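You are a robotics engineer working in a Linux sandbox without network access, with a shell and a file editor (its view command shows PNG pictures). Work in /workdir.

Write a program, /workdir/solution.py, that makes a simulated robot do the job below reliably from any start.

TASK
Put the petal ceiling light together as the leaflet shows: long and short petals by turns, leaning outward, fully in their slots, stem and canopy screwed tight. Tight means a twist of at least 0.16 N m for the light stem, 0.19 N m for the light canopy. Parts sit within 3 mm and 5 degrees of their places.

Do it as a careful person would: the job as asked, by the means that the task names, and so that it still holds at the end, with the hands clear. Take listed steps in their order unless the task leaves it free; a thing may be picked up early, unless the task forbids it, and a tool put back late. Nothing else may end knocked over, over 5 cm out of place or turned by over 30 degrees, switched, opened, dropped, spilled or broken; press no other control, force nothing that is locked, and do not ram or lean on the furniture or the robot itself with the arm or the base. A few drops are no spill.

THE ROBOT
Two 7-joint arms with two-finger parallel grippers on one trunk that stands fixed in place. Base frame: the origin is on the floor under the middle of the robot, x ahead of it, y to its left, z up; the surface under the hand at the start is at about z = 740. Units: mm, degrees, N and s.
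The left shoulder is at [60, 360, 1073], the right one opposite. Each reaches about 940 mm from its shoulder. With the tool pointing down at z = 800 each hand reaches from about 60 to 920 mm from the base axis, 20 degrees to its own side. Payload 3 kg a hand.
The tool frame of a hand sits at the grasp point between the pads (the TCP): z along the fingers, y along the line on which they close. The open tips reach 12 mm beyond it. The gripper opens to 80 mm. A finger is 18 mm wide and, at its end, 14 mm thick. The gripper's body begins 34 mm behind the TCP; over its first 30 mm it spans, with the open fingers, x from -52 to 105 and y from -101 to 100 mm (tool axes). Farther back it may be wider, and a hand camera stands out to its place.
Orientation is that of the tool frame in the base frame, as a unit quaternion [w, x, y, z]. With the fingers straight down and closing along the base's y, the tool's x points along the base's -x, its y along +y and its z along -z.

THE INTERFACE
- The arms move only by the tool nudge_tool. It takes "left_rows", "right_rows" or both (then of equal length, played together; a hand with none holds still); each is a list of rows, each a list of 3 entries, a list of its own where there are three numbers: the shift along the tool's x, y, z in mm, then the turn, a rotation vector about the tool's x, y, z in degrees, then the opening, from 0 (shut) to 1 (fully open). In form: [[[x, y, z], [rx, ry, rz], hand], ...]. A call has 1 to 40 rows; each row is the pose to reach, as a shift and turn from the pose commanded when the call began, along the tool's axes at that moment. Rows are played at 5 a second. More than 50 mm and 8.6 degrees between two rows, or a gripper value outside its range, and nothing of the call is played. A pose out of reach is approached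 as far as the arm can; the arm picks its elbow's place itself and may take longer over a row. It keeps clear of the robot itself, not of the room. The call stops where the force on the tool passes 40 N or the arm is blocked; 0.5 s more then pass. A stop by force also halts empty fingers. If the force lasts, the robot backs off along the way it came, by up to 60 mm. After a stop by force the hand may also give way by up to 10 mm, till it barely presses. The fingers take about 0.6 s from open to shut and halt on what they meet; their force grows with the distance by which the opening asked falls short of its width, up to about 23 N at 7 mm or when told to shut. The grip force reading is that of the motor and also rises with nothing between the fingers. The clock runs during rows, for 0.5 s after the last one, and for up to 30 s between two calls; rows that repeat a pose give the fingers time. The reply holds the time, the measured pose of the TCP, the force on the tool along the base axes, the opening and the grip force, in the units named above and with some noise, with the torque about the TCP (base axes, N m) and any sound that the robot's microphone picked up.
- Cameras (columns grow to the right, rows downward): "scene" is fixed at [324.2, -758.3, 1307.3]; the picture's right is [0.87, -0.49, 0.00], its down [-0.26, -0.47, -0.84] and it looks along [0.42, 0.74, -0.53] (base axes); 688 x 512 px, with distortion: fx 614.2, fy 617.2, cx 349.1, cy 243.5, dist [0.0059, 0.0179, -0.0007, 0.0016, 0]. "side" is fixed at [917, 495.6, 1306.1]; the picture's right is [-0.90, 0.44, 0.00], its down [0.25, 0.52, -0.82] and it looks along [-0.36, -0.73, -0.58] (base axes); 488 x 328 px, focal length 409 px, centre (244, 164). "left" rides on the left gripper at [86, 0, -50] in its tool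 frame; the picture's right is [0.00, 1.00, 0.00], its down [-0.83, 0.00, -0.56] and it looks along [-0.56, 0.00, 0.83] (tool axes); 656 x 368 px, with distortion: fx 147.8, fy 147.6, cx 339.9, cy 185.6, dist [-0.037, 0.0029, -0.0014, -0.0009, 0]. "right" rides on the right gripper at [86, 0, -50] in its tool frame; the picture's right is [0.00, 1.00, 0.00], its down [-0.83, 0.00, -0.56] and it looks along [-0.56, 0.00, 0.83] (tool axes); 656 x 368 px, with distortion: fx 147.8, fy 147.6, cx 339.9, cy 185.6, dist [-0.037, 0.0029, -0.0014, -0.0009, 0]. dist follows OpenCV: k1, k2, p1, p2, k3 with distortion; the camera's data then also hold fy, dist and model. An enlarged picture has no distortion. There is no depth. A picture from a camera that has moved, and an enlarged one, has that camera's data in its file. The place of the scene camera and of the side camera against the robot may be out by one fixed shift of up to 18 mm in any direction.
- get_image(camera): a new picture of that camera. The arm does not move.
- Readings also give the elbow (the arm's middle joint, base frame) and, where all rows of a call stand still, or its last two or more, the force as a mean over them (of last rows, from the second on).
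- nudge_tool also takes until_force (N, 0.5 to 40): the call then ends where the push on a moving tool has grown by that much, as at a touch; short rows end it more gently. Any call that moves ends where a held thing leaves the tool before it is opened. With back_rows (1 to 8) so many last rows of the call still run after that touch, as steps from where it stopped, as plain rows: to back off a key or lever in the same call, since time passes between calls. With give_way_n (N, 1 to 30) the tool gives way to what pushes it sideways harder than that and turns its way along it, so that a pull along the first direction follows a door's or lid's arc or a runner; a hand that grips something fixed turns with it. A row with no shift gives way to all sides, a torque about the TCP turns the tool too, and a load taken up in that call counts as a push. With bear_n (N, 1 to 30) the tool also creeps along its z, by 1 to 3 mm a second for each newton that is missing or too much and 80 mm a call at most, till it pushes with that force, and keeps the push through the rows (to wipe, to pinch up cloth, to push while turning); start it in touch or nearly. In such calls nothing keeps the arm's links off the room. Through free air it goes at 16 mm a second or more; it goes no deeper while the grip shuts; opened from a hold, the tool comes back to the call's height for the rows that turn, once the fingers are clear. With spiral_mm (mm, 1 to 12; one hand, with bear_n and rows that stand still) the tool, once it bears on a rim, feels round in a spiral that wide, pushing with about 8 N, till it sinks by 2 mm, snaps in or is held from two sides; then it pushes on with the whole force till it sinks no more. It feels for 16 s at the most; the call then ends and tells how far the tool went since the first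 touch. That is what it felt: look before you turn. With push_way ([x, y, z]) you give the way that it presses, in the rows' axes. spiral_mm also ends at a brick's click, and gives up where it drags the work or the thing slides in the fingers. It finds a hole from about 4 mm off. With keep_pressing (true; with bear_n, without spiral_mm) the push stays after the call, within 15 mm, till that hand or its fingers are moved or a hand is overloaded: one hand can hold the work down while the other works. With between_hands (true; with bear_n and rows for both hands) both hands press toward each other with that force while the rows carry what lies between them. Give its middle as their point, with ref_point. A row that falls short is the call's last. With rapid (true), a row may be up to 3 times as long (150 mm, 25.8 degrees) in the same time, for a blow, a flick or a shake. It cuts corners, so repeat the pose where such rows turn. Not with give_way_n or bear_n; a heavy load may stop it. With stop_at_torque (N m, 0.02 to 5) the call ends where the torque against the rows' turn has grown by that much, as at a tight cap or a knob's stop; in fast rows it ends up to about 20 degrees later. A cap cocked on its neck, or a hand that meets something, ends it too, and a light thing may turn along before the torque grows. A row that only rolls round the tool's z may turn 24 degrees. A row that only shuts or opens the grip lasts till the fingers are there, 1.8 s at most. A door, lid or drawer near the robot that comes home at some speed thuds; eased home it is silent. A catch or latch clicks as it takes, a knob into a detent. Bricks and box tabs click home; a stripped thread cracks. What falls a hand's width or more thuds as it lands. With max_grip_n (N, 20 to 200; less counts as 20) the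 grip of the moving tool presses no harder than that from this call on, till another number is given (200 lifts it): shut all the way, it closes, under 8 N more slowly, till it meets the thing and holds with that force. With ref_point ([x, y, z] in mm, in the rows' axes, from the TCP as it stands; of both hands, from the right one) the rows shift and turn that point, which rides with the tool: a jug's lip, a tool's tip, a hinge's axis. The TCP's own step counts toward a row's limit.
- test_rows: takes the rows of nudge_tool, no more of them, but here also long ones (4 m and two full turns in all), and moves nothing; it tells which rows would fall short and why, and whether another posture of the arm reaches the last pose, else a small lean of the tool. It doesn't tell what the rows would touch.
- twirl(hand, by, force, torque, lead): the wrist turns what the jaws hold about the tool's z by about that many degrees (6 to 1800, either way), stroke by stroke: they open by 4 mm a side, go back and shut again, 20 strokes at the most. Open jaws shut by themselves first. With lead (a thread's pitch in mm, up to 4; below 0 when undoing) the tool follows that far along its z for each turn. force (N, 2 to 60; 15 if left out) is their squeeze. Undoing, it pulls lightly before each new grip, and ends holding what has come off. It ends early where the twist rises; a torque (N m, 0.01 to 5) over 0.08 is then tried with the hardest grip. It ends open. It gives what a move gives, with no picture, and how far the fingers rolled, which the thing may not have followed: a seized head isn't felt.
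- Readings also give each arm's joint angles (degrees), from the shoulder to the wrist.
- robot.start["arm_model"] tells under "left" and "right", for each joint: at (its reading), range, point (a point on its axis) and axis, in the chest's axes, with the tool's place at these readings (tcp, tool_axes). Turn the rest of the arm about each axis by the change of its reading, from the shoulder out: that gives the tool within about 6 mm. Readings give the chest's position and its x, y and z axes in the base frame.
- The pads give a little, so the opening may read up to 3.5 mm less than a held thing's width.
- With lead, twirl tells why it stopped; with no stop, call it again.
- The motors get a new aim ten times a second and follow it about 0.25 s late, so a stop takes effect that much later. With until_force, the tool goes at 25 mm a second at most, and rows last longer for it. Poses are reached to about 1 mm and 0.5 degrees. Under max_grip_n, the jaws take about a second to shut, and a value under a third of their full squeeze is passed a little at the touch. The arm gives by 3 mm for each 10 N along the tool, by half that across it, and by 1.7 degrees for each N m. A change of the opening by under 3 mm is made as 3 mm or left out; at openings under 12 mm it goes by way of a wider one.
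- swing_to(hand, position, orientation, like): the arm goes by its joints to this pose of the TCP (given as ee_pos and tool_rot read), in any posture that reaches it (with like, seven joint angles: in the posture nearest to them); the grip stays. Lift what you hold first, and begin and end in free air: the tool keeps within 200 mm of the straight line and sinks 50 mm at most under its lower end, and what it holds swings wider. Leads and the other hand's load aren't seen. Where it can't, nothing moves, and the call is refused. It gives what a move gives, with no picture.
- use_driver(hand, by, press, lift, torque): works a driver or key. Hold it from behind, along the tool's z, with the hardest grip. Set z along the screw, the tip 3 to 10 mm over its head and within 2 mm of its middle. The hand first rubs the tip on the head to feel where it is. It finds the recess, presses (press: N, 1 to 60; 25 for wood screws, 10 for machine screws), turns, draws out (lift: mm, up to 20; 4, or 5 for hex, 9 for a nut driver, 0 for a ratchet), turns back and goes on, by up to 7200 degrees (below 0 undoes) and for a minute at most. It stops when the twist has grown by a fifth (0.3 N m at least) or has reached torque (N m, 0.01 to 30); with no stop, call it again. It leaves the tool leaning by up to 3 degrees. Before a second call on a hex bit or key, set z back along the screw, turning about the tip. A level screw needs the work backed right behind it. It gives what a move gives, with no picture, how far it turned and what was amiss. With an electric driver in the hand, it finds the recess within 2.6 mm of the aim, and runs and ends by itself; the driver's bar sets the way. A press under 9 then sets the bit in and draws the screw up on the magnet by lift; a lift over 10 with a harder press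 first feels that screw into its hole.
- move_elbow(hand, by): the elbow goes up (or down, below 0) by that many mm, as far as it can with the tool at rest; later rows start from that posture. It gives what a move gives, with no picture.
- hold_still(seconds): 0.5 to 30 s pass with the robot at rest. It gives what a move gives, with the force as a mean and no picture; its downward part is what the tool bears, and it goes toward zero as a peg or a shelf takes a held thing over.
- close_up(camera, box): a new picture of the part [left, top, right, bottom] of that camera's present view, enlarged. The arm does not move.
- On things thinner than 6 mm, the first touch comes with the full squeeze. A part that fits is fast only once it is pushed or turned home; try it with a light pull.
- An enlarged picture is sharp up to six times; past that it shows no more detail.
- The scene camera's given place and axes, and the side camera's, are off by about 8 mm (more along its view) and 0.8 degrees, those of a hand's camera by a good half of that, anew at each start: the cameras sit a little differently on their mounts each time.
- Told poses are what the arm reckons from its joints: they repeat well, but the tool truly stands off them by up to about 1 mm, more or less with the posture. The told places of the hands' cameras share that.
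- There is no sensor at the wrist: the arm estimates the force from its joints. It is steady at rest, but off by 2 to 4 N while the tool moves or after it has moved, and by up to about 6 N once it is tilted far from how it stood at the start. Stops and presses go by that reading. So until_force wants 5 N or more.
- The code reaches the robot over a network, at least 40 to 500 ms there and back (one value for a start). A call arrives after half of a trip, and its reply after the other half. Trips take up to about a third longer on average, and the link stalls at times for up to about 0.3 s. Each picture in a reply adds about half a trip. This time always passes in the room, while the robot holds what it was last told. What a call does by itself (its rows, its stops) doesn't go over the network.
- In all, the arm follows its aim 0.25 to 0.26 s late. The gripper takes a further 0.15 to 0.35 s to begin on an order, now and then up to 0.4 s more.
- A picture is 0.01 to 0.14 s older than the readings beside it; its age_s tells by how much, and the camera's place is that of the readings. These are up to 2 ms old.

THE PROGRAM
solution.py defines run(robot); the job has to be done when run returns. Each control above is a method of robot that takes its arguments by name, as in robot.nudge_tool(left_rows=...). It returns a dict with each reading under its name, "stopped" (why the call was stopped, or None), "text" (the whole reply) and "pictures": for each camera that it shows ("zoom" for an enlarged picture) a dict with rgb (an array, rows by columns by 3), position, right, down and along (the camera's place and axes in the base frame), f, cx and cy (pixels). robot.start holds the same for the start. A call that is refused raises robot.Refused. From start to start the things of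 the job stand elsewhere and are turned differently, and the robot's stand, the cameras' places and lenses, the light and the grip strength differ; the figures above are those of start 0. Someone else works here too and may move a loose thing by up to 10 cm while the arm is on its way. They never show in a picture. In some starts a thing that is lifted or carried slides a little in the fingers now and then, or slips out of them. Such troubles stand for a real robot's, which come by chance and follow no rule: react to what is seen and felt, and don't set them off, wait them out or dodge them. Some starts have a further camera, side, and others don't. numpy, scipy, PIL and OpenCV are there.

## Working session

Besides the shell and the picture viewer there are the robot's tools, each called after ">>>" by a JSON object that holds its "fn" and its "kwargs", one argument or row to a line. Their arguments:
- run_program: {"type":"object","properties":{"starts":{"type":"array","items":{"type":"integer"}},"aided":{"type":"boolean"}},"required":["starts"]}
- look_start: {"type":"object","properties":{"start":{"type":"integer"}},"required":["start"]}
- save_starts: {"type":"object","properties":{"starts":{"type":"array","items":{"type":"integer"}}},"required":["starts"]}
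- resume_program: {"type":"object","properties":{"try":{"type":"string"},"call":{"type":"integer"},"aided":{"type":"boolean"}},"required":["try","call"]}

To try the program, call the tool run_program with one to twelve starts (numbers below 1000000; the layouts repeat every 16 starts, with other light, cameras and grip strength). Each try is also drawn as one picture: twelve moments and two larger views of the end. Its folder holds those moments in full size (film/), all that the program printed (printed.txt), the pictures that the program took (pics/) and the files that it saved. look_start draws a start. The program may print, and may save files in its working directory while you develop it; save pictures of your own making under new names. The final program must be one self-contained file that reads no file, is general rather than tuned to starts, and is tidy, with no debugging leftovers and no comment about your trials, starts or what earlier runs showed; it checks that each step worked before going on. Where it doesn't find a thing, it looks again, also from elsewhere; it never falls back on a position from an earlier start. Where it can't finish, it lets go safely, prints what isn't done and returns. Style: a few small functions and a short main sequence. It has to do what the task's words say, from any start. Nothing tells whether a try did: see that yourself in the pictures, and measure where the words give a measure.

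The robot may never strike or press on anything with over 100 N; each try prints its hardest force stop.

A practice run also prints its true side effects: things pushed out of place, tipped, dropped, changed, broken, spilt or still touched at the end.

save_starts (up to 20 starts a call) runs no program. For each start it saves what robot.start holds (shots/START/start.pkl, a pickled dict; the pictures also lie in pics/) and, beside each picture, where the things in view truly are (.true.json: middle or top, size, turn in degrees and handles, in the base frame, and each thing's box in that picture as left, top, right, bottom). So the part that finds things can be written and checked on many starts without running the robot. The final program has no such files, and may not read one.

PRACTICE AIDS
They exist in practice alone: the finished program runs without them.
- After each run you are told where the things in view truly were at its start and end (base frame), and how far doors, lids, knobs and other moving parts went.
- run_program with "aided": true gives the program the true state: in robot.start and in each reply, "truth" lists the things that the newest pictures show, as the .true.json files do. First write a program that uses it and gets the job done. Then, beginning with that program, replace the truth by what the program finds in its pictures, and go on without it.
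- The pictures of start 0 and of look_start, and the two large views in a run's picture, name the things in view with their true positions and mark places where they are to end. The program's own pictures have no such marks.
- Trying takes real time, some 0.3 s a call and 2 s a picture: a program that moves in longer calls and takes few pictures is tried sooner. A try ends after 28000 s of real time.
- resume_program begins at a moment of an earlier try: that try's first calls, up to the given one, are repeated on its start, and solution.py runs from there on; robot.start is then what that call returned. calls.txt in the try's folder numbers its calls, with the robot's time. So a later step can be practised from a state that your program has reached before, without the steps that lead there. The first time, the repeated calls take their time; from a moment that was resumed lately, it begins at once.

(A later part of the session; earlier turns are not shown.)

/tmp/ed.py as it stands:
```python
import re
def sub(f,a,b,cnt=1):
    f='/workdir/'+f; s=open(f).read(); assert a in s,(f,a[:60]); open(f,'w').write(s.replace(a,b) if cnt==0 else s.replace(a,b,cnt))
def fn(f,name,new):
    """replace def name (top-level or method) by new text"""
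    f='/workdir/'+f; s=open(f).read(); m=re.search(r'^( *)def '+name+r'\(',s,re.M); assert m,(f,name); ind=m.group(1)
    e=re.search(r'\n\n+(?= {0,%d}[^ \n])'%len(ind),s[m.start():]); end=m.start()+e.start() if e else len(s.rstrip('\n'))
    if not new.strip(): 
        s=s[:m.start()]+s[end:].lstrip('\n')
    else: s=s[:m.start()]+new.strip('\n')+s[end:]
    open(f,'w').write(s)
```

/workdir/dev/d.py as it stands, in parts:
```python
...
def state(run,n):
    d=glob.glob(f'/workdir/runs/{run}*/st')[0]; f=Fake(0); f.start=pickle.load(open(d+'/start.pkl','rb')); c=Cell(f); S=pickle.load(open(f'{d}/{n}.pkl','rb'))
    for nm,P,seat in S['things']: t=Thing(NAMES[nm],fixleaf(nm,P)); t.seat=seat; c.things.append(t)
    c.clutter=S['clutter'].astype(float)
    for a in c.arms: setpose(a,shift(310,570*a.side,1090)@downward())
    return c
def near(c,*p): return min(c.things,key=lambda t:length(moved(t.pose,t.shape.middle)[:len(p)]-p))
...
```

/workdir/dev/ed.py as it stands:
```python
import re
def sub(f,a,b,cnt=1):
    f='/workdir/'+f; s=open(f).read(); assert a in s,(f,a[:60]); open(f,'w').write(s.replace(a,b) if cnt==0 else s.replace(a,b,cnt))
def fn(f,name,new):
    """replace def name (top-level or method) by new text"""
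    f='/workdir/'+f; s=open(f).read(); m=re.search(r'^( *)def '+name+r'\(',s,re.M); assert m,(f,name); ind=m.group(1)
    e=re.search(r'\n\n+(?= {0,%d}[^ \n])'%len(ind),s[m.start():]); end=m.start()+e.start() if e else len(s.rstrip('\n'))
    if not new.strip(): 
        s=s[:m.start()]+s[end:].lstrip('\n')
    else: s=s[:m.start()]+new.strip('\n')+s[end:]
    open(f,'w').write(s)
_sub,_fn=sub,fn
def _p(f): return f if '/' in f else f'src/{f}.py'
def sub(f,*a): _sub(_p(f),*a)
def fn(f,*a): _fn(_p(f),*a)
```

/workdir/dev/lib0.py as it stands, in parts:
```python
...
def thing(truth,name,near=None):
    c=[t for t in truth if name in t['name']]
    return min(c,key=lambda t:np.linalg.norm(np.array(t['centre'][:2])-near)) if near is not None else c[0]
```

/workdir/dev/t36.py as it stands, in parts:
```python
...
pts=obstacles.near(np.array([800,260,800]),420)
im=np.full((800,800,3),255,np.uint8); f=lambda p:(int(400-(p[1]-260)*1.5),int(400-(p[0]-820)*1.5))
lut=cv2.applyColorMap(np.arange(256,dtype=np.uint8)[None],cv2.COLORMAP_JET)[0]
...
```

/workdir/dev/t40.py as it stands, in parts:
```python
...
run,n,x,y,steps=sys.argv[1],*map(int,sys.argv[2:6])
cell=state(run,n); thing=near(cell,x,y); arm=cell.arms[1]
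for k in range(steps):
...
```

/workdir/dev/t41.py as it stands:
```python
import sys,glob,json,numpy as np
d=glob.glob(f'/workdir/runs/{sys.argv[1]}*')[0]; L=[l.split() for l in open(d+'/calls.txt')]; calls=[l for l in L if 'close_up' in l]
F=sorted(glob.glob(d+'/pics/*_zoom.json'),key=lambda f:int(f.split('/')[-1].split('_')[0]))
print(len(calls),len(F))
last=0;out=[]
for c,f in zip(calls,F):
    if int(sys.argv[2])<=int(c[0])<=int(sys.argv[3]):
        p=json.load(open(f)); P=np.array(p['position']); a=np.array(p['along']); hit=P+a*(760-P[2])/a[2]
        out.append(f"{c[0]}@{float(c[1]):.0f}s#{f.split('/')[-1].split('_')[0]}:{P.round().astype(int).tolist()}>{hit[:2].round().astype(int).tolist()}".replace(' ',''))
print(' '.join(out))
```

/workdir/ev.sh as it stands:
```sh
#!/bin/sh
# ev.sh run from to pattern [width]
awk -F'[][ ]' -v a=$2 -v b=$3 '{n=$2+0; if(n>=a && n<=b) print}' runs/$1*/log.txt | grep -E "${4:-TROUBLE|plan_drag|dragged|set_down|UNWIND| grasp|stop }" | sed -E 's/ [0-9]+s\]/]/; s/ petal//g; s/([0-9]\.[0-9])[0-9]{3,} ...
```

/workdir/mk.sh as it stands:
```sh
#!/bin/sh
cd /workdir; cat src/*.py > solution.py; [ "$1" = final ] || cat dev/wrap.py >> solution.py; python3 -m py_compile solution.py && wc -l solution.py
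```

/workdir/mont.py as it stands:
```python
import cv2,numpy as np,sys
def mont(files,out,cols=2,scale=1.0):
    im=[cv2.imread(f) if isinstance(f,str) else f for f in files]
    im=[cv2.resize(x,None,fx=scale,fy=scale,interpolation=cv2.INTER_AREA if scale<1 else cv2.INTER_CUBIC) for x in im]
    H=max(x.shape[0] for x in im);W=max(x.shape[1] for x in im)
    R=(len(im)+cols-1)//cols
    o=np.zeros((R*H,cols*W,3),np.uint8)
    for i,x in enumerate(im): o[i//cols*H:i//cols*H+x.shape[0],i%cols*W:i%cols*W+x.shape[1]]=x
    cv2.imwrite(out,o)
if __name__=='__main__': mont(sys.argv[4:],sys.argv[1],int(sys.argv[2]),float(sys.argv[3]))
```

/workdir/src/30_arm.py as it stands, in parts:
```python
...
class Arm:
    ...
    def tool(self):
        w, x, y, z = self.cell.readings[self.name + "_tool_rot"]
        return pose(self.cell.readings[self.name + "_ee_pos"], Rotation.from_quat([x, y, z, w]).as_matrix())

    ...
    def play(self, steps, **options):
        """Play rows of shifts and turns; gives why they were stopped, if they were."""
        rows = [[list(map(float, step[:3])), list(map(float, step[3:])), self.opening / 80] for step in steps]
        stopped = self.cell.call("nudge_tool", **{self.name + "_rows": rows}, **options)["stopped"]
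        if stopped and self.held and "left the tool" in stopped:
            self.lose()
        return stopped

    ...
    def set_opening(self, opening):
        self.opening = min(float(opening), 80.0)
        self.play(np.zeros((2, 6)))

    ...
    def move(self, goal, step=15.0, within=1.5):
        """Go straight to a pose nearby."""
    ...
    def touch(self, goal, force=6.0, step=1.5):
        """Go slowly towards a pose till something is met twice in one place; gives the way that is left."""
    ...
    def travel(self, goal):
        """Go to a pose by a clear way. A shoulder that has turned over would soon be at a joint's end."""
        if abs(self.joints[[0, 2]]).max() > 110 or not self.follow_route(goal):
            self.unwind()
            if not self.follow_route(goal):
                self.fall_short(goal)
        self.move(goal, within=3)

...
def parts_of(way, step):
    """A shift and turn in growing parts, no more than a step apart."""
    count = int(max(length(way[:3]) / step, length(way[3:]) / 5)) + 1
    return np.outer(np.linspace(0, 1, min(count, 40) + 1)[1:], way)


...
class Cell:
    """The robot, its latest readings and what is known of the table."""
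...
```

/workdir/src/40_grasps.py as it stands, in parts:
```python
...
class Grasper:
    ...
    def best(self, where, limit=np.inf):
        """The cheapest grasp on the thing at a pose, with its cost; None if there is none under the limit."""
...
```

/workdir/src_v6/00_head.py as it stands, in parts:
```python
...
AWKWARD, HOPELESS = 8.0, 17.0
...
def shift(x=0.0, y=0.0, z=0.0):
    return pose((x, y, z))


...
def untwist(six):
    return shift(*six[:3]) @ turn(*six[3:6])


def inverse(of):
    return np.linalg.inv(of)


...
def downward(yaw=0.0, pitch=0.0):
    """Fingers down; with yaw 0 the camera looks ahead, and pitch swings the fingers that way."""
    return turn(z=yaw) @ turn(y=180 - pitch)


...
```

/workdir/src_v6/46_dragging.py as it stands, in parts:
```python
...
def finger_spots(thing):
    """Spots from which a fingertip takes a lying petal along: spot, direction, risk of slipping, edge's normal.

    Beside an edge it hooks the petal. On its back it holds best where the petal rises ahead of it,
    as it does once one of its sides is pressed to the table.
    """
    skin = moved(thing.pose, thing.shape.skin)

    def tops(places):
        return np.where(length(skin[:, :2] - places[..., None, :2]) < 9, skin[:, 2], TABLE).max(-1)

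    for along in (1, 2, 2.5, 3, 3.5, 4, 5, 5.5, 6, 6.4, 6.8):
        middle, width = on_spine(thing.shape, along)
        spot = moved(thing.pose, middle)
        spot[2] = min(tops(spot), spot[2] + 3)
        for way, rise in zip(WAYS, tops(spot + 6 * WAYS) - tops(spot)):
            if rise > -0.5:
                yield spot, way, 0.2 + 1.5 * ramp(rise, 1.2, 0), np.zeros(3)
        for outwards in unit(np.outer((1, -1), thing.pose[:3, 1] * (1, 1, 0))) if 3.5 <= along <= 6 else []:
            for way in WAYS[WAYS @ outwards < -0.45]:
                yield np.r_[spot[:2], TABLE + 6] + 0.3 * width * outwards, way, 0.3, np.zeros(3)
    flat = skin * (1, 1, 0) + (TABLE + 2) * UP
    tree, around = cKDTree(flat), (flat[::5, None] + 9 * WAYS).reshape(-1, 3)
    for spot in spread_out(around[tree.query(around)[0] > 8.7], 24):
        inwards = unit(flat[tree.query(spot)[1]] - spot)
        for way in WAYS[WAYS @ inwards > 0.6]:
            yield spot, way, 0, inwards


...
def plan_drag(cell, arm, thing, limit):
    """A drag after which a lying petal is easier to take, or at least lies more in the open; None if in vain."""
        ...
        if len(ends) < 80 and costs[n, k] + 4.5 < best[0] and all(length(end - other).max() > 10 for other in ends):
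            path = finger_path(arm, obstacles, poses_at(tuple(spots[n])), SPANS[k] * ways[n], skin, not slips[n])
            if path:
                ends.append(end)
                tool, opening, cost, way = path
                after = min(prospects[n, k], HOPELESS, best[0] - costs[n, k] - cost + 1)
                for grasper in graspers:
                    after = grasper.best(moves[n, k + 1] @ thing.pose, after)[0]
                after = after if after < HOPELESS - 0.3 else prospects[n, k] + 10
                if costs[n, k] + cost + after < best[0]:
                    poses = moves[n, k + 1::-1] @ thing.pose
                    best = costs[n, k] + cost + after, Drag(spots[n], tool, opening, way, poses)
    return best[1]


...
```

```bash
cd /workdir/dev && sed -i 's/arm=cell.arms\[1\]/arm=cell.arms[xy[1]>0]/; s/graspers\[1\].best/graspers[xy[1]>0].best/; s/(p\[1\]-260)/(p[1]-xy[1])/; s/(p\[0\]-880)/(p[0]-xy[0])/; s/pts=pts\[pts\[:,2\]<800\]/pts=pts[pts[:,2]<900]/; s/\*4)/*1.5)/g' t28.py && timeout 250 python3 t28.py 034_start150 623 472 -325 2>&1 | cut -c1-150 | head -90
```

```text
[ 424. -363.  742.] 1 ways 7 possible 4
[ 431. -344.  764.] 23 ways 12 possible 8
[ 433. -357.  746.] 8 ways 8 possible 5
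[ 437. -364.  742.] 12 ways 7 possible 5
[ 444. -344.  765.] 43 ways 12 possible 8
[ 446. -359.  746.] 25 ways 8 possible 5
[ 454. -363.  742.] 23 ways 7 possible 4
[ 466. -359.  742.] 217 ways 7 possible 4
     [0.5  0.87] 0.0 6:c2.4/p6/a17 x11
     [0.26 0.97] 0.0 6:c2.4/p6/a17 x16
     [0. 1.] 0.0 6:c2.4/p6/a17 x18
     [-0.5   0.87] 0.0 6:c2.4/p6/a17 x18
[ 473. -357.  742.] 304 ways 7 possible 4
[ 473. -337.  763.] 1028 ways 12 possible 8
[ 475. -350.  746.] 398 ways 8 possible 5
     [0.71 0.71] 0.3 6:c1.5/p4/a17 x9
     [0.5  0.87] 0.3 6:c1.5/p6/a17 x13
     [0.26 0.97] 0.3 6:c1.5/p6/a17 x17
     [0. 1.] 0.3 6:c1.5/p6/a17 x18
     [-0.5   0.87] 0.3 6:c1.5/p6/a17 x18
[ 481. -355.  742.] 438 ways 7 possible 4
[ 486. -331.  761.] 1499 ways 13 possible 10
[ 488. -342.  746.] 723 ways 8 possible 6
[ 491. -348.  742.] 756 ways 7 possible 5
[ 499. -324.  758.] 1478 ways 10 possible 8
     [-0.87  0.5 ] 0.2 6:c0.4/p5/a17 x15
     [-0.97  0.26] 0.2 6:c0.4/p4/a17 x13
     [-0.87 -0.5 ] 0.2 6:c0.4/p1/a17 nopath
[ 499. -343.  742.] 1093 ways 7 possible 5
[ 507. -338.  742.] 1366 ways 7 possible 5
[ 509. -317.  755.] 1434 ways 11 possible 10
     [-0.97  0.26] 0.2 6:c0.3/p4/a17 x11
     [-0.97 -0.26] 0.2 6:c0.3/p2/a17 nopath
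     [-0.87 -0.5 ] 0.2 6:c0.3/p1/a17 nopath
     [-0.5  -0.87] 1.7 6:c0.2/p0/a17 nopath
[ 515. -330.  742.] 1390 ways 7 possible 6
     [0. 1.] 0.0 6:c0.3/p6/a17 x18
     [-0.5   0.87] 0.0 6:c0.3/p6/a17 x18
     [-0.71  0.71] 0.0 6:c0.3/p6/a17 x16
[ 518. -310.  752.] 536 ways 10 possible 9
     [-0.97 -0.26] 0.2 6:c0.2/p1/a17 nopath
     [-0.87 -0.5 ] 0.2 6:c0.2/p1/a17 nopath
     [-0.71 -0.71] 0.2 6:c0.2/p0/a17 18:c0.2/p0/a17 nopath
     [-0.5  -0.87] 0.2 6:c0.2/p0/a17 18:c0.2/p1/a17 nopath
[ 523. -322.  742.] 1376 ways 7 possible 6
     [-0.71  0.71] 0.0 6:c0.2/p5/a17 x16
     [-0.87  0.5 ] 0.0 6:c0.3/p4/a17 x13
     [-0.97  0.26] 0.0 6:c0.2/p4/a17 x10
     [-1.  0.] 0.0 6:c0.2/p2/a17 nopath
[ 527. -305.  750.] 11 ways 16 possible 15
     [1. 0.] 1.7 6:c1.1/p0/a17 18:c0.2/p0/a17 30:c0.2/p0/a17 42:c0.2/p0/a17 60:c0.2/p0/a8 84:c0.2/p0/a7
     [0.97 0.26] 1.7 6:c1.1/p0/a17 18:c1.1/p2/a17 30:c1.1/p2/a17 42:c1.1/p2/a17 60:c1.1/p2/a17 84:c1.1/p2/a17
     [-1.  0.] 0.2 6:c1.1/p2/a17 nopath
     [-0.97 -0.26] 0.2 6:c1.1/p0/a17 nopath
     [-0.87 -0.5 ] 0.2 6:c1.1/p0/a17 nopath
     [-0.71 -0.71] 0.2 6:c1.1/p0/a17 18:c1.2/p0/a17 nopath
     [-0.5  -0.87] 0.2 6:c1.1/p0/a17 18:c1.1/p1/a17 nopath
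     [-0.26 -0.97] 1.7 6:c1.1/p0/a17 18:c1.1/p0/a17 30:c1.1/p0/a17 nopath
     [ 0.97 -0.26] 1.7 6:c1.1/p0/a17 18:c0.2/p1/a17 30:c0.2/p1/a17 42:c0.2/p1/a17 60:c0.2/p1/a7 84:c0.2/p1/a6
[ 534. -319.  742.] 1328 ways 7 possible 7
     [0.87 0.5 ] 0.0 6:c0.1/p1/a17 18:c0.2/p3/a17 nopath
     [0.71 0.71] 0.0 6:c0.2/p2/a17 x8
     [0.5  0.87] 0.0 6:c0.2/p3/a17 x11
[ 552. -319.  742.] 1239 ways 7 possible 7
     [-0.5   0.87] 0.0 6:c0.2/p4/a17 x9
     [-0.71  0.71] 0.0 6:c0.2/p2/a17 x7
[ 556. -302.  742.] 703 ways 7 possible 7
     [-0.97 -0.26] 0.0 6:c0.1/p1/a17 18:c0.1/p1/a17 30:c1.1/p1/a17 nopath
     [-0.87 -0.5 ] 0.0 6:c0.1/p0/a17 18:c0.1/p0/a17 30:c0.1/p0/a17 nopath
[ 557. -312.  742.] 1218 ways 7 possible 7
     [-0.97  0.26] 0.0 6:c0.2/p1/a17 nopath
     [-1.  0.] 0.0 6:c0.2/p0/a17 18:c0.2/p0/a17 nopath
```

```bash
cd /workdir/dev && cat > t43.py <<'EOF'
from d import *
run,n,x,y,k0,k1=sys.argv[1],*map(int,sys.argv[2:7])
cell=state(run,n); thing=near(cell,x,y); arm=cell.arms[y>0]; P0=thing.pose; m=shift(*thing.shape.middle)
for k in range(k0,k1):
    rng=np.random.default_rng(k)
    thing.pose=P0@m@untwist(rng.normal(0,1,6)*(.7,.7,.7,1,1,1)*(k>0))@inverse(m)
    t=time.time(); p=plan_drag(cell,arm,thing,np.inf); print(k,p and (p.spot.round(),p.way.round(),float(p.opening),p.tool[:3,2].round(2)),round(time.time()-t),flush=True)
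EOF
(timeout 200 python3 t43.py 034_start150 623 472 -325 0 3 > ../v/a.txt 2>&1 &) ; timeout 200 python3 t43.py 034_start150 623 472 -325 3 6; sleep 3; cat ../v/a.txt
```

```text
3 (array([ 527., -308.,  749.]), array([ 41., -11.,   0.]), 0.0, array([-0.01, -0.06, -1.  ])) 52
4 (array([ 526., -306.,  750.]), array([ 31., -18.,   0.]), 0.0, array([-0.01, -0.03, -1.  ])) 40
5 (array([ 527., -304.,  748.]), array([ 52., -14.,   0.]), 80.0, array([ 0.03, -0.01, -1.  ])) 32
0 (array([ 527., -305.,  750.]), array([ 46., -12.,   0.]), 0.0, array([-0.01, -0.03, -1.  ])) 41
1 (array([ 555., -302.,  742.]), array([-12.,  -3.,   0.]), 0.0, array([-0.01, -0.03, -1.  ])) 37
2 (array([ 556., -302.,  742.]), array([-14.,  -4.,   0.]), 0.0, array([-0.01, -0.03, -1.  ])) 41
```

View /workdir/v/m.png

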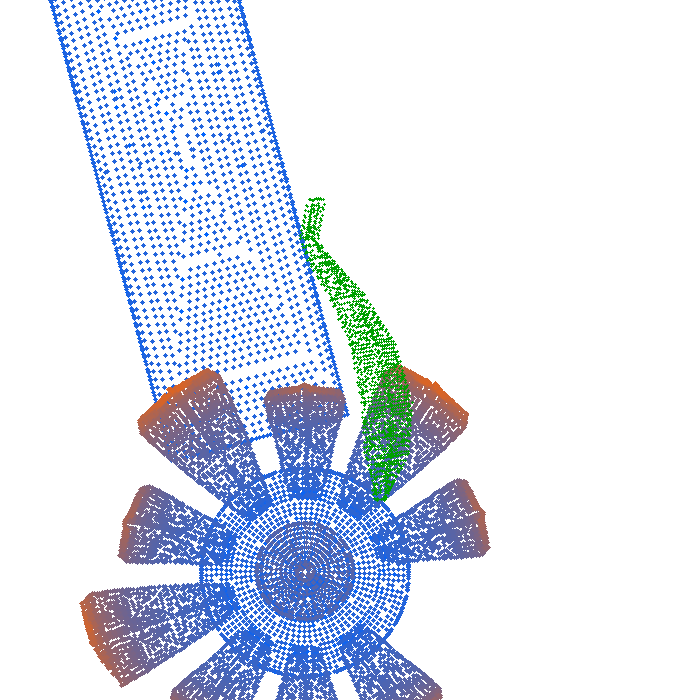

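```bash
cd /workdir/dev && cat > t44.py <<'EOF'
from d import *
import inspect, solution as S
src=inspect.getsource(S.plan_drag).replace("                if costs[n, k] + cost + after < best[0]:","                print(len(ends),spots[n].round(),way[:2].round(),'slip',round(slips[n],1),'c',round(costs[n,k],1),round(cost,1),'pro',round(prospects[n,k]-HOPELESS,1),'after',round(after,1),'sum',round(costs[n,k]+cost+after,1)) if costs[n, k] + cost + after < best[0] or ways[n][0]>.6 else 0\n                if costs[n, k] + cost + after < best[0]:")
exec(src,S.__dict__)
run,n,x,y,k=sys.argv[1],*map(int,sys.argv[2:6])
cell=state(run,n); thing=near(cell,x,y); arm=cell.arms[y>0]; P0=thing.pose; m=shift(*thing.shape.middle); rng=np.random.default_rng(k)
thing.pose=P0@m@untwist(rng.normal(0,1,6)*(.7,.7,.7,1,1,1)*(k>0))@inverse(m)
t=time.time(); p=S.plan_drag(cell,arm,thing,np.inf); print(k,p and (p.spot.round(),p.way.round(),float(p.opening)),round(time.time()-t),flush=True)
EOF
head -8 d.py | cut -c1-200; (timeout 200 python3 t44.py 034_start150 623 472 -325 1 > ../v/a.txt 2>&1 &) ; timeout 200 python3 t44.py 034_start150 623 472 -325 0; sleep 3; cat ../v/a.txt
```

```text
import sys,glob,pickle,time; sys.path.insert(0,'/workdir')
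for _f in sorted(glob.glob('/workdir/src/*.py')): exec(compile(open(_f).read(),_f,'exec'))
from mont import mont
np.set_printoptions(precision=2,suppress=True,linewidth=160)
def show(view,things,sc=1,crop=None):
    im=cv2.resize(view.rgb[...,::-1],None,fx=sc,fy=sc,interpolation=cv2.INTER_CUBIC)
    for s,w in things:
        for u in view.project(outline(view,s,w)[0]): cv2.circle(im,tuple(((u+.5)*sc*16-8).astype(int)),8 if sc<2 else 12,(255,255,0),-1,cv2.LINE_AA,4)
Traceback (most recent call last):
  File "/workdir/dev/t44.py", line 4, in <module>
    exec(src,S.__dict__)
    ~~~~^^^^^^^^^^^^^^^^
  File "<string>", line 1
    def g(*a,**k):
IndentationError: unexpected indentTraceback (most recent call last):
  File "/workdir/dev/t44.py", line 4, in <module>
    exec(src,S.__dict__)
    ~~~~^^^^^^^^^^^^^^^^
  File "<string>", line 1
    def g(*a,**k):
IndentationError: unexpected indent
```

```bash
cd /workdir/dev && cat > t44.py <<'EOF'
from d import *
import d as S
src=open('/workdir/src/46_dragging.py').read().replace("                if costs[n, k] + cost + after < best[0]:","                print(len(ends),spots[n].round(),way[:2].round(),'slip',round(slips[n],1),'c',round(costs[n,k],1),round(cost,1),'pro',round(prospects[n,k]-HOPELESS,1),'after',round(after,1),'sum',round(costs[n,k]+cost+after,1)) if costs[n, k] + cost + after < best[0] or ways[n][0]>.6 else 0\n                if costs[n, k] + cost + after < best[0]:")
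exec(src,S.__dict__)
run,n,x,y,k=sys.argv[1],*map(int,sys.argv[2:6])
cell=state(run,n); thing=near(cell,x,y); arm=cell.arms[y>0]; P0=thing.pose; m=shift(*thing.shape.middle); rng=np.random.default_rng(k)
thing.pose=P0@m@untwist(rng.normal(0,1,6)*(.7,.7,.7,1,1,1)*(k>0))@inverse(m)
t=time.time(); p=S.plan_drag(cell,arm,thing,np.inf); print(k,p and (p.spot.round(),p.way.round(),float(p.opening)),round(time.time()-t),flush=True)
EOF
(timeout 200 python3 t44.py 034_start150 623 472 -325 1 > ../v/a.txt 2>&1 &) ; timeout 200 python3 t44.py 034_start150 623 472 -325 0; sleep 3; cat ../v/a.txt
```

```text
1 [ 556. -302.  742.] [-12.  -7.] slip 0.0 c 0.1 0.1 pro 0.4 after 27.4 sum 27.7
2 [ 534. -319.  742.] [17. 10.] slip 0.0 c 0.6 0.1 pro 0.1 after 27.1 sum 27.8
5 [ 534. -319.  742.] [24. 14.] slip 0.0 c 1.2 0.2 pro 0.2 after 27.2 sum 28.6
8 [ 534. -319.  742.] [29. 17.] slip 0.0 c 1.6 0.2 pro 0.4 after 27.4 sum 29.2
9 [ 527. -305.  750.] [12. -3.] slip 1.7 c 1.9 0.2 pro 0.1 after 27.1 sum 29.1
11 [ 475. -350.  746.] [4. 4.] slip 0.3 c 2.3 1.5 pro -0.3 after 26.7 sum 30.6
12 [ 527. -305.  750.] [17.  5.] slip 1.7 c 3.3 1.1 pro -0.3 after 26.7 sum 31.1
13 [ 527. -305.  750.] [23. -6.] slip 1.7 c 3.5 0.2 pro 0.2 after 27.2 sum 30.8
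14 [ 527. -305.  750.] [29.  8.] slip 1.7 c 4.9 1.1 pro -1.4 after 15.6 sum 21.6
15 [ 527. -305.  750.] [36.  0.] slip 1.7 c 5.0 0.2 pro -1.3 after 15.7 sum 20.9
16 [ 527. -305.  750.] [35. -9.] slip 1.7 c 5.1 0.2 pro -0.4 after 16.6 sum 21.8
17 [ 527. -305.  750.] [41. 11.] slip 1.7 c 6.5 1.1 pro -2.3 after 14.3 sum 21.9
19 [ 527. -305.  750.] [48.  0.] slip 1.7 c 6.6 0.2 pro -2.1 after 14.9 sum 21.7
21 [ 527. -305.  750.] [ 46. -12.] slip 1.7 c 6.7 0.2 pro -1.1 after 6.9 sum 13.8
23 [ 527. -305.  750.] [52. 14.] slip 1.7 c 8.1 1.1 pro -2.4 after 5.6 sum 14.8
24 [ 527. -305.  750.] [60.  0.] slip 1.7 c 8.2 0.2 pro -2.0 after 6.3 sum 14.8
25 [ 527. -305.  750.] [ 58. -16.] slip 1.7 c 8.3 0.2 pro -1.5 after 6.3 sum 14.8
0 (array([ 527., -305.,  750.]), array([ 46., -12.,   0.]), 0.0) 43
1 [ 555. -302.  742.] [-12.  -3.] slip 0.0 c 0.1 0.1 pro 0.5 after 27.5 sum 27.8
3 [ 534. -319.  742.] [21. 12.] slip 0.0 c 0.8 0.2 pro 0.1 after 27.1 sum 28.0
5 [ 534. -319.  742.] [24. 14.] slip 0.0 c 1.4 0.2 pro 0.2 after 27.2 sum 28.7
9 [ 475. -350.  746.] [4. 4.] slip 0.3 c 3.1 1.5 pro -0.3 after 26.7 sum 31.3
1 (array([ 555., -302.,  742.]), array([-12.,  -3.,   0.]), 0.0) 42
```

```bash
cd /workdir/dev && cat > p.py <<'EOF'
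from ed import *
sub('46_dragging','for along in (1, 2, 2.5, 3, 3.5, 4, 5, 5.5, 6, 6.4, 6.8):','for along in (0.3, 0.65, 1, 1.5, 2, 2.5, 3, 3.5, 4, 5, 5.5, 6, 6.4, 6.8):')
sub('46_dragging','after = after if after < HOPELESS - 0.3 else prospects[n, k] + 10','after = after if after < HOPELESS - 0.3 else HOPELESS + 10 + 6 * (prospects[n, k] - HOPELESS)')
EOF
python3 p.py; (timeout 280 python3 t43.py 034_start150 623 472 -325 0 3 > ../v/a.txt 2>&1; timeout 100 python3 t43.py 034_start150 695 458 -346 0 1 >> ../v/a.txt 2>&1) & timeout 280 python3 t43.py 034_start150 623 472 -325 3 6; timeout 100 python3 t43.py 037_start170 474 936 260 0 1; wait; cat ../v/a.txt
```

```text
3 (array([ 534., -309.,  750.]), array([ 31., -18.,   0.]), 0.0, array([-0.01, -0.06, -1.  ])) 70
4 (array([ 533., -307.,  752.]), array([ 12., -21.,   0.]), 0.0, array([-0.01, -0.06, -1.  ])) 45
5 (array([ 534., -305.,  749.]), array([ 25., -25.,   0.]), 0.0, array([-0.01, -0.03, -1.  ])) 33
0 (array([928., 256., 761.]), array([-17.,  17.,   0.]), 0.0, array([ 0.63, -0.04, -0.77])) 36
0 (array([ 534., -306.,  751.]), array([ 31., -18.,   0.]), 0.0, array([-0.01, -0.06, -1.  ])) 60
1 (array([ 533., -306.,  750.]), array([ 18., -31.,   0.]), 0.0, array([-0.01, -0.06, -1.  ])) 44
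2 (array([ 534., -306.,  747.]), array([ 41., -11.,   0.]), 0.0, array([-0.01, -0.03, -1.  ])) 43
```

```bash
cd /workdir && cat runs/040_start11005/printed.txt | head; awk '{print $4}' runs/040_start11005/calls.txt | sort | uniq -c; awk 'NF>4' runs/040_start11005/calls.txt | head; python3 dev/t41.py 040_start11005 100 1020 | tr ' ' '\n' | grep -E ",(1100|1101|1099|1109|1110|1111|1084|1085|1086)\]" | tr '\n' ' '; echo; grep -h "stop nudge" runs/03[4-9]*/log.txt | grep -v "left the tool\|push\|grown\|touch" | cut -c1-200 | head; ls runs/040_start11005/ runs/040_start11005/film; cat runs/040_start11005/pics/500*.json 2>/dev/null | head -c 600
```

```text
    300 close_up
     18 move_elbow
    695 nudge_tool
      7 twirl

runs/040_start11005/:
calls.txt
film
film.png
pics
printed.txt
solution.py

runs/040_start11005/film:
00_0s.png
01_45s.png
02_93s.png
03_138s.png
04_262s.png
05_431s.png
06_692s.png
07_926s.png
08_1179s.png
09_1378s.png
10_1737s.png
11_2264s.png
```

View /workdir/runs/040_start11005/film.png

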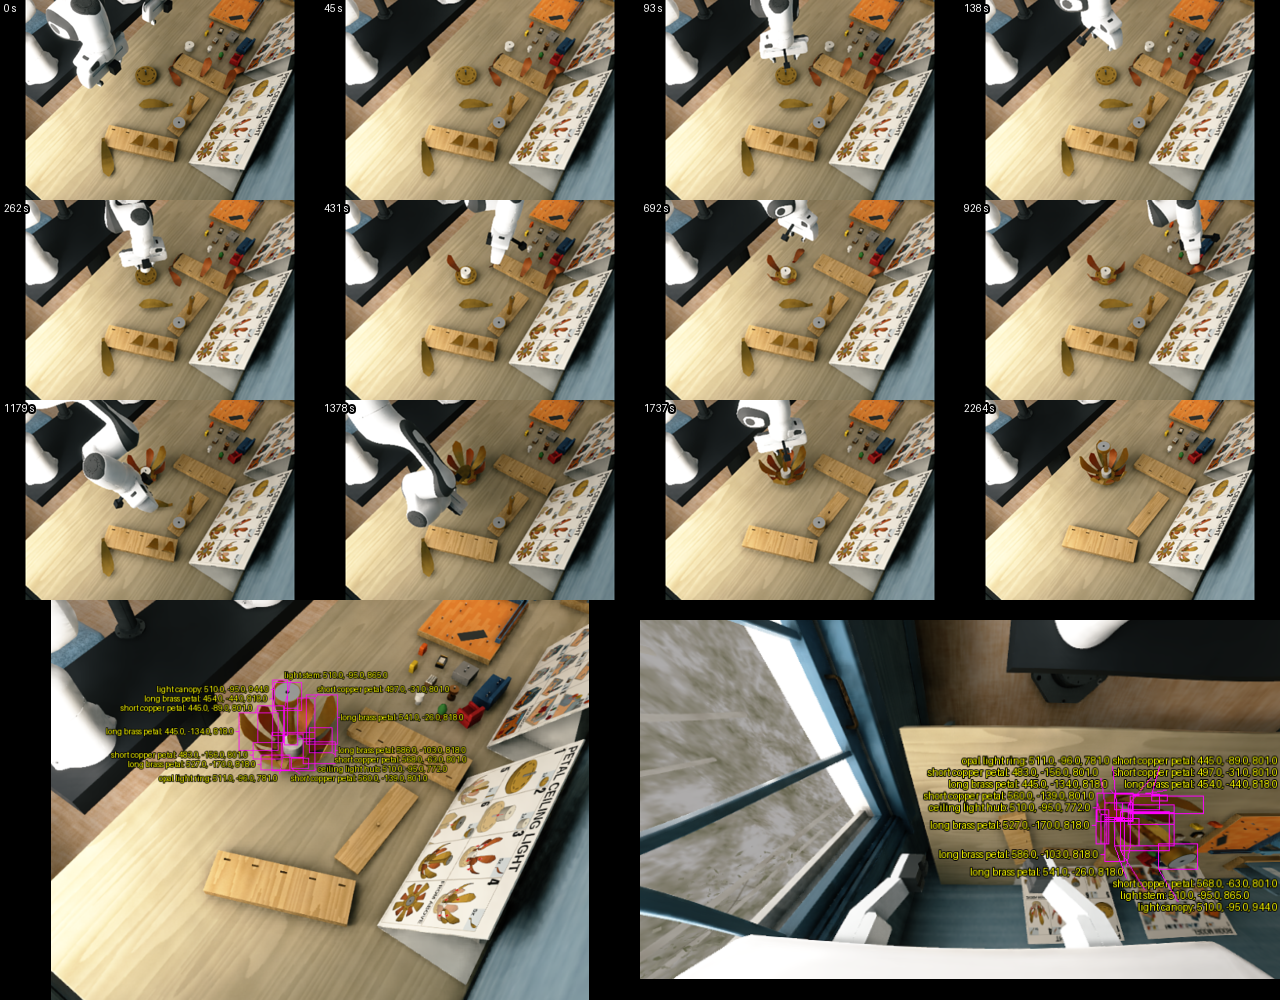

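```bash
cd /workdir && cat > dev/extra.py <<'EOF'
def run(robot):
    cell=Cell(robot); arm=cell.arms[0]; arm.set_opening(0)
    arm.travel(shift(380,-450,900)@downward()); arm.move(shift(380,-450,765)@downward())
    print(arm.touch(shift(380,-450,740)@downward(),force=5,step=2), arm.tool[:3,3])
    o={"bear_n":5,"push_way":[0,0,1.],"until_force":15}
    for rows in (np.zeros((5,6)),parts_of(np.r_[20.,0,0,0,0,0],2),parts_of(np.r_[0,20.,0,0,0,0],2)):
        try: print(arm.play(rows,**o),arm.tool[:3,3],cell.readings['right_contact_force'],cell.readings['text'][:200].replace('\n',' | '))
        except Trouble as t: print('refused',t)
    arm.move(shift(z=60)@arm.tool)
EOF
./mk.sh
```

```text
2412 solution.py
```

>>> {"fn": "run_program", "kwargs": {
  "starts": [10],
  "aided": true
}}

```text
start 10: the program ran to its end; ended at 8 s after 2 calls; force stops 0; side effects: none; picture: runs/041_start10/film.png
truly, at the start (base frame, mm): ceiling light hub middle [592.0, -43.0, 772.0], turned -127.0 degrees; long brass petal middle [441.0, -98.0, 746.0], turned -101.0 degrees; long brass petal middle [656.0, -281.0, 813.0], turned -91.0 degrees; long brass petal middle [718.0, -282.0, 813.0], turned -91.0 degrees; long brass petal middle [780.0, -284.0, 813.0], turned -91.0 degrees; long brass petal middle [842.0, -285.0, 813.0], turned -91.0 degrees; short copper petal middle [937.0, 259.0, 752.0], turned -159.0 degrees; short copper petal middle [781.0, 211.0, 773.0], turned 73.0 degrees; short copper petal middle [653.0, 140.0, 748.0], turned 171.0 degrees; short copper petal middle [638.0, 220.0, 797.0], turned 91.0 degrees; short copper petal middle [581.0, 122.0, 746.0], turned -134.0 degrees; opal light ring middle [719.0, -72.0, 755.0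], turned 148.0 degrees; light stem middle [825.0, -65.0, 817.0], turned 94.0 degrees; light canopy middle [831.0, -145.0, 766.0], turned 94.0 degrees; copper petal block middle [700.0, 223.0, 751.0], turned 91.0 degrees; miniature lamp middle [685.0, 325.0, 757.0], turned -94.0 degrees
truly, at the end (base frame, mm): ceiling light hub middle [592.0, -43.0, 772.0], turned -127.0 degrees; long brass petal middle [441.0, -98.0, 746.0], turned -101.0 degrees; long brass petal middle [656.0, -281.0, 813.0], turned -91.0 degrees; long brass petal middle [718.0, -282.0, 813.0], turned -91.0 degrees; long brass petal middle [780.0, -284.0, 813.0], turned -91.0 degrees; long brass petal middle [842.0, -285.0, 813.0], turned -91.0 degrees; short copper petal middle [937.0, 259.0, 752.0], turned -159.0 degrees; short copper petal middle [781.0, 211.0, 773.0], turned 73.0 degrees; short copper petal middle [653.0, 140.0, 748.0], turned 171.0 degrees; short copper petal middle [638.0, 220.0, 797.0], turned 91.0 degrees; short copper petal middle [581.0, 122.0, 746.0], turned -134.0 degrees; opal light ring middle [719.0, -72.0, 755.0], turned 148.0 degrees; light stem middle [825.0, -65.0, 817.0], turned 94.0 degrees; light canopy middle [831.0, -145.0, 766.0], turned 94.0 degrees; copper petal block middle [700.0, 223.0, 751.0], turned 91.0 degrees; miniature lamp middle [685.0, 325.0, 757.0], turned -94.0 degrees

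                                                   ~~~~~~~~~~~~~~~~~^^^^^^
  File "solution.py", line 1070, in follow_route
    tools = self.route(goal)
  File "solution.py", line 1059, in route
    raise Lost(f"the {self.name} arm has no clear way")
<run_path>.Lost: the right arm has no clear way

calls 2 elb0 t8 cpu4 mem100 [0, 0, 0, 0, 0] ['2:right arm has no clear way']
```

```bash
cd /workdir && sed -i 's/380,-450/560,-470/g' dev/extra.py && ./mk.sh
```

```text
2412 solution.py
```

>>> {"fn": "run_program", "kwargs": {
  "starts": [10],
  "aided": true
}}

```text
start 10: the program ran to its end; ended at 20 s after 9 calls; force stops 0; side effects: none; picture: runs/042_start10/film.png
truly, at the start (base frame, mm): ceiling light hub middle [592.0, -43.0, 772.0], turned -127.0 degrees; long brass petal middle [441.0, -98.0, 746.0], turned -101.0 degrees; long brass petal middle [656.0, -281.0, 813.0], turned -91.0 degrees; long brass petal middle [718.0, -282.0, 813.0], turned -91.0 degrees; long brass petal middle [780.0, -284.0, 813.0], turned -91.0 degrees; long brass petal middle [842.0, -285.0, 813.0], turned -91.0 degrees; short copper petal middle [937.0, 259.0, 752.0], turned -159.0 degrees; short copper petal middle [781.0, 211.0, 773.0], turned 73.0 degrees; short copper petal middle [653.0, 140.0, 748.0], turned 171.0 degrees; short copper petal middle [638.0, 220.0, 797.0], turned 91.0 degrees; short copper petal middle [581.0, 122.0, 746.0], turned -134.0 degrees; opal light ring middle [719.0, -72.0, 755.0], turned 148.0 degrees; light stem middle [825.0, -65.0, 817.0], turned 94.0 degrees; light canopy middle [831.0, -145.0, 766.0], turned 94.0 degrees; copper petal block middle [700.0, 223.0, 751.0], turned 91.0 degrees; miniature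 lamp middle [685.0, 325.0, 757.0], turned -94.0 degrees
truly, at the end (base frame, mm): ceiling light hub middle [592.0, -43.0, 772.0], turned -127.0 degrees; long brass petal middle [441.0, -98.0, 746.0], turned -101.0 degrees; long brass petal middle [656.0, -281.0, 813.0], turned -91.0 degrees; long brass petal middle [718.0, -282.0, 813.0], turned -91.0 degrees; long brass petal middle [780.0, -284.0, 813.0], turned -91.0 degrees; long brass petal middle [842.0, -285.0, 813.0], turned -91.0 degrees; short copper petal middle [937.0, 259.0, 752.0], turned -159.0 degrees; short copper petal middle [781.0, 211.0, 773.0], turned 73.0 degrees; short copper petal middle [653.0, 140.0, 748.0], turned 171.0 degrees; short copper petal middle [638.0, 220.0, 797.0], turned 91.0 degrees; short copper petal middle [581.0, 122.0, 746.0], turned -134.0 degrees; opal light ring middle [719.0, -72.0, 755.0], turned 148.0 degrees; light stem middle [825.0, -65.0, 817.0], turned 94.0 degrees; light canopy middle [831.0, -145.0, 766.0], turned 94.0 degrees; brass petal block middle [718.0, -274.0, 751.0], turned -91.0 degrees; copper petal block middle [700.0, 223.0, 751.0], turned 91.0 degrees
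12.411688039908165 [ 560.5 -469.8  752.4]
None [ 560.6 -469.8  752.3] [-1.6, -1.5, 4.9] time: 13.4 | left_ee_pos: [603.8, 205.7, 999.5] | left_tool_rot: [0.0, 0.0, 1.0, 0.0] | left_contact_force: [-0.1, 0.4, 0.0] | left_mean force: [-0.06, 0.35, -0.03] | left_torque: [-0.13, -0.07, -0.01] | left_fin
None [ 543.  -469.9  752.2] [5.9, 0.1, 3.9] time: 16.4 | left_ee_pos: [604.0, 205.7, 999.4] | left_tool_rot: [0.0, 0.0, 1.0, 0.0] | left_contact_force: [0.2, 0.5, 0.2] | left_torque: [-0.08, -0.06, 0.0] | left_finger_gap: 79.9 | left_grip_force: 0.0 | left_j
stopped in row 8 (right hand): the force on the tool changed by as much as was asked; the commanded pose now lies on the row's line, as far along as the tool got [ 539.5 -463.5  752.3] [1.0, -1.5, 0.2] time: 18.6 | left_ee_pos: [604.0, 205.7, 999.4] | left_tool_rot: [0.0, 0.0, 1.0, 0.0] | left_contact_force: [0.8, 0.4, 0.3] | left_torque: [-0.2, 0.19, 0.05] | left_finger_gap: 79.9 | left_grip_force: 0.0 | left_jo
calls 9 elb0 t20 cpu2 mem100 [0, 0, 0, 0, 0] []
```

```bash
cd /workdir && rm -f dev/extra.py dev/resume.txt && ./mk.sh
```

```text
2412 solution.py
```

>>> {"fn": "run_program", "kwargs": {
  "starts": [7014,12006]
}}

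```text
start 7014: the program ran to its end; ended at 2679 s after 1177 calls; force stops 0; side effects: none; picture: runs/043_start7014/film.png
truly, at the start (base frame, mm): ceiling light hub middle [361.0, -302.0, 772.0], turned -71.0 degrees; long brass petal middle [472.0, -326.0, 753.0], turned -107.0 degrees; long brass petal middle [515.0, -267.0, 813.0], turned -75.0 degrees; long brass petal middle [575.0, -251.0, 813.0], turned -75.0 degrees; long brass petal middle [635.0, -432.0, 746.0], turned -50.0 degrees; long brass petal middle [695.0, -220.0, 813.0], turned -75.0 degrees; short copper petal middle [735.0, 119.0, 797.0], turned 93.0 degrees; short copper petal middle [673.0, 115.0, 797.0], turned 93.0 degrees; short copper petal middle [611.0, 111.0, 797.0], turned 93.0 degrees; short copper petal middle [549.0, 107.0, 797.0], turned 93.0 degrees; short copper petal middle [547.0, -38.0, 746.0], turned -24.0 degrees; opal light ring middle [690.0, -15.0, 755.0], turned 144.0 degrees; light stem middle [785.0, -102.0, 817.0], turned 91.0 degrees; light canopy middle [797.0, -175.0, 766.0], turned -175.0 degrees; copper petal block middle [611.0, 114.0, 751.0], turned 93.0 degrees; miniature lamp middle [635.0, 275.0, 757.0], turned -94.0 degrees
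truly, at the end (base frame, mm): ceiling light hub middle [361.0, -304.0, 772.0], turned -87.0 degrees; long brass petal middle [320.0, -368.0, 818.0], turned -123.0 degrees; long brass petal middle [433.0, -277.0, 818.0], turned 21.0 degrees; long brass petal middle [357.0, -228.0, 818.0], turned 93.0 degrees; long brass petal middle [288.0, -284.0, 818.0], turned 165.0 degrees; long brass petal middle [409.0, -363.0, 818.0], turned -51.0 degrees; short copper petal middle [300.0, -327.0, 801.0], turned -159.0 degrees; short copper petal middle [397.0, -248.0, 801.0], turned 57.0 degrees; short copper petal middle [320.0, -252.0, 801.0], turned 129.0 degrees; short copper petal middle [364.0, -370.0, 801.0], turned -87.0 degrees; short copper petal middle [425.0, -321.0, 801.0], turned -15.0 degrees; opal light ring middle [361.0, -304.0, 781.0], turned 97.0 degrees; light stem middle [361.0, -304.0, 865.0], turned -100.0 degrees; light canopy middle [361.0, -304.0, 944.0], turned 26.0 degrees; miniature orange cushion middle [555.0, 450.0, 753.0], turned -92.0 degrees
calls 1177 elb34 t2678 cpu560 mem419 [1, 5, 5, 1, 1] ['809:left arm falls short']

start 12006: the program ran to its end; ended at 2425 s after 1205 calls; force stops 0; side effects: none; picture: runs/043_start12006/film.png
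truly, at the start (base frame, mm): ceiling light hub middle [361.0, -302.0, 772.0], turned -71.0 degrees; long brass petal middle [472.0, -326.0, 753.0], turned -107.0 degrees; long brass petal middle [515.0, -266.0, 813.0], turned -75.0 degrees; long brass petal middle [575.0, -251.0, 813.0], turned -75.0 degrees; long brass petal middle [635.0, -432.0, 746.0], turned -50.0 degrees; long brass petal middle [695.0, -220.0, 813.0], turned -75.0 degrees; short copper petal middle [735.0, 119.0, 797.0], turned 93.0 degrees; short copper petal middle [673.0, 115.0, 797.0], turned 93.0 degrees; short copper petal middle [611.0, 111.0, 797.0], turned 93.0 degrees; short copper petal middle [549.0, 108.0, 797.0], turned 93.0 degrees; short copper petal middle [547.0, -37.0, 746.0], turned -24.0 degrees; opal light ring middle [690.0, -14.0, 755.0], turned 144.0 degrees; light stem middle [785.0, -102.0, 817.0], turned 91.0 degrees; light canopy middle [797.0, -175.0, 766.0], turned -174.0 degrees; brass petal block middle [573.0, -243.0, 751.0], turned -75.0 degrees; copper petal block middle [611.0, 114.0, 751.0], turned 93.0 degrees
truly, at the end (base frame, mm): ceiling light hub middle [362.0, -303.0, 772.0], turned -83.0 degrees; long brass petal middle [287.0, -289.0, 818.0], turned 169.0 degrees; long brass petal middle [431.0, -271.0, 818.0], turned 25.0 degrees; long brass petal middle [353.0, -228.0, 818.0], turned 97.0 degrees; long brass petal middle [326.0, -370.0, 818.0], turned -119.0 degrees; long brass petal middle [415.0, -358.0, 818.0], turned -47.0 degrees; short copper petal middle [303.0, -332.0, 801.0], turned -155.0 degrees; short copper petal middle [317.0, -255.0, 801.0], turned 133.0 degrees; short copper petal middle [394.0, -245.0, 801.0], turned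 61.0 degrees; short copper petal middle [371.0, -369.0, 801.0], turned -83.0 degrees; short copper petal middle [427.0, -315.0, 801.0], turned -11.0 degrees; opal light ring middle [363.0, -304.0, 781.0], turned 157.0 degrees; light stem middle [362.0, -303.0, 865.0], turned 73.0 degrees; light canopy middle [362.0, -303.0, 944.0], turned 21.0 degrees; miniature orange cushion middle [555.0, 450.0, 753.0], turned -92.0 degrees
calls 1205 elb23 t2424 cpu419 mem530 [1, 5, 5, 1, 1] ['130:ring has been moved', '730:left arm falls short']
```

```bash
cd /workdir; for r in 043_start7014 043_start12006; do echo "== $r"; ./ev.sh $r 560 1300 'TROUBLE|chose|plan_drag|dragged|grasp|set_down|note|short \[|UNWIND|inserted|hub_follows' 200 | tail -32; done
```

```text
== 043_start7014
[751] grasp w13/21@-15 tilt0 c1.4 6.1
[803] UNWIND left [50.9 61.9 43.1 54.4 -53.6 73.4 -108.3] [2.2 -18.1 -6.3 123.2 -2. 74.7 -3. ]
[809] TROUBLE Trouble the left arm falls short
[809] short [327.8 -404.6 927.5] [0.3 -0. -1. ] [-14.1 27.5 11.4 -0.1 0.3 0.2] [58.3 54.3 23.8 59. -36. 66.9 -112.7] [69.8 58.2 7.4 51.3 -22.4 66.3 -116.7] ['left hand out of reach, approached as far 
[809] set_down long[357 -351 886]
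[820] chose mount long[600 -60 766] left
[826] grasp w13/25@-9 tilt3 c0.6 4.9
[883] inserted [0.2 0.5 0. ] 0.2 -108.0
[908] chose mount stem[787 -105 816] right
[921] grasp w22/36@119 tilt15 c1.0 5.3
[933] set_down stem[788 -106 971]
[941] chose mount stem[600 -59 809] left
[951] grasp Fw22/36@119 tilt0 c0.2 0.3
[979] inserted [-0.6 0.6 8.6] 0.3 -150.0
[980] note twirl fingers rolled: 900.0 strokes: 6
[981] note twirl fingers rolled: 590.0 strokes: 9
[982] note twirl fingers rolled: 611.0 strokes: 6
[992] chose mount stem[361 -302 868] left
[1008] note twirl fingers rolled: 0.0 strokes: 2
[1043] hub_follows False [-0.9 -0.3 0.1 0. -0. -6. ] [361.1 -302.3 914.1] [-0.1, 0.03, 0.61]
[1045] chose mount canopy[799 -177 764] right
[1058] grasp w56/70@29 tilt14 c1.0 5.3
[1069] set_down canopy[799 -179 919]
[1078] chose mount canopy[600 -60 758] left
[1088] grasp Fw56/70@29 tilt0 c0.2 0.4
[1116] inserted [0.1 -0.2 5.8] 0.2 -135.0
[1117] note twirl fingers rolled: 339.0 strokes: 7
[1118] note twirl fingers rolled: 264.0 strokes: 8
[1119] note twirl fingers rolled: 433.0 strokes: 10
[1120] note twirl fingers rolled: 297.0 strokes: 9
[1121] note twirl fingers rolled: 86.0 strokes: 3
[1159] hub_follows True [1.3 -2. 0. -0. 0. -9. ] [361.1 -303.2 954.5] [0.24, -0.07, 1.2]
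== 043_start12006
[730] set_down long[306 -305 895]
[741] chose mount long[560 -80 765] left
[746] grasp w13/25@-9 tilt3 c0.6 4.9
[805] inserted [0. 0.5 -0.2] 0.2 -144.0
[813] chose mount long[474 -327 753] right
[818] plan_drag right long[474 -329 753] inf [0.46, 0.87, -0.2] [9. -15.6] open 0.0 at [537.1 -313.8 752.1] [-0.1 -0. -1. ] swing -2.0
[835] dragged [9.2 -20.4 -6.9] [-58. -16. 1.] s0.97
[837] chose mount long[484 -350 746] right
[841] grasp w13/21@-15 tilt0 c1.4 6.6
[930] inserted [1.9 0.7 0.3] 0.2 144.0
[947] chose mount stem[787 -103 817] right
[958] grasp w22/36@119 tilt15 c1.0 5.3
[969] set_down stem[787 -104 971]
[977] chose mount stem[580 -60 809] left
[987] grasp Fw22/36@119 tilt0 c0.2 0.3
[1014] inserted [-0.8 0.5 7.4] 0.2 -15.0
[1015] note twirl fingers rolled: 900.0 strokes: 6
[1016] note twirl fingers rolled: 840.0 strokes: 9
[1017] note twirl fingers rolled: 389.0 strokes: 8
[1052] hub_follows False [-0. 0.4 0. -0. 0. 0.5] [361.7 -302.1 914.8] [-0.24, 0.35, 0.3]
[1054] chose mount canopy[800 -175 765] right
[1065] grasp w56/70@29 tilt15 c1.0 5.4
[1078] set_down canopy[799 -178 920]
[1086] chose mount canopy[580 -59 758] left
[1096] grasp Fw56/70@29 tilt0 c0.2 0.4
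[1120] inserted [0.8 -0.1 5.6] 0.2 180.0
[1121] note twirl fingers rolled: 460.0 strokes: 10
[1122] note twirl fingers rolled: 92.0 strokes: 3
[1132] chose mount canopy[362 -302 947] left
[1149] note twirl fingers rolled: 579.0 strokes: 11
[1150] note twirl fingers rolled: 287.0 strokes: 6
[1188] hub_follows True [0.8 -1.5 0.1 -0. -0. -11. ] [363.4 -303.3 955.8] [-0.1, 0.12, 0.91]
```

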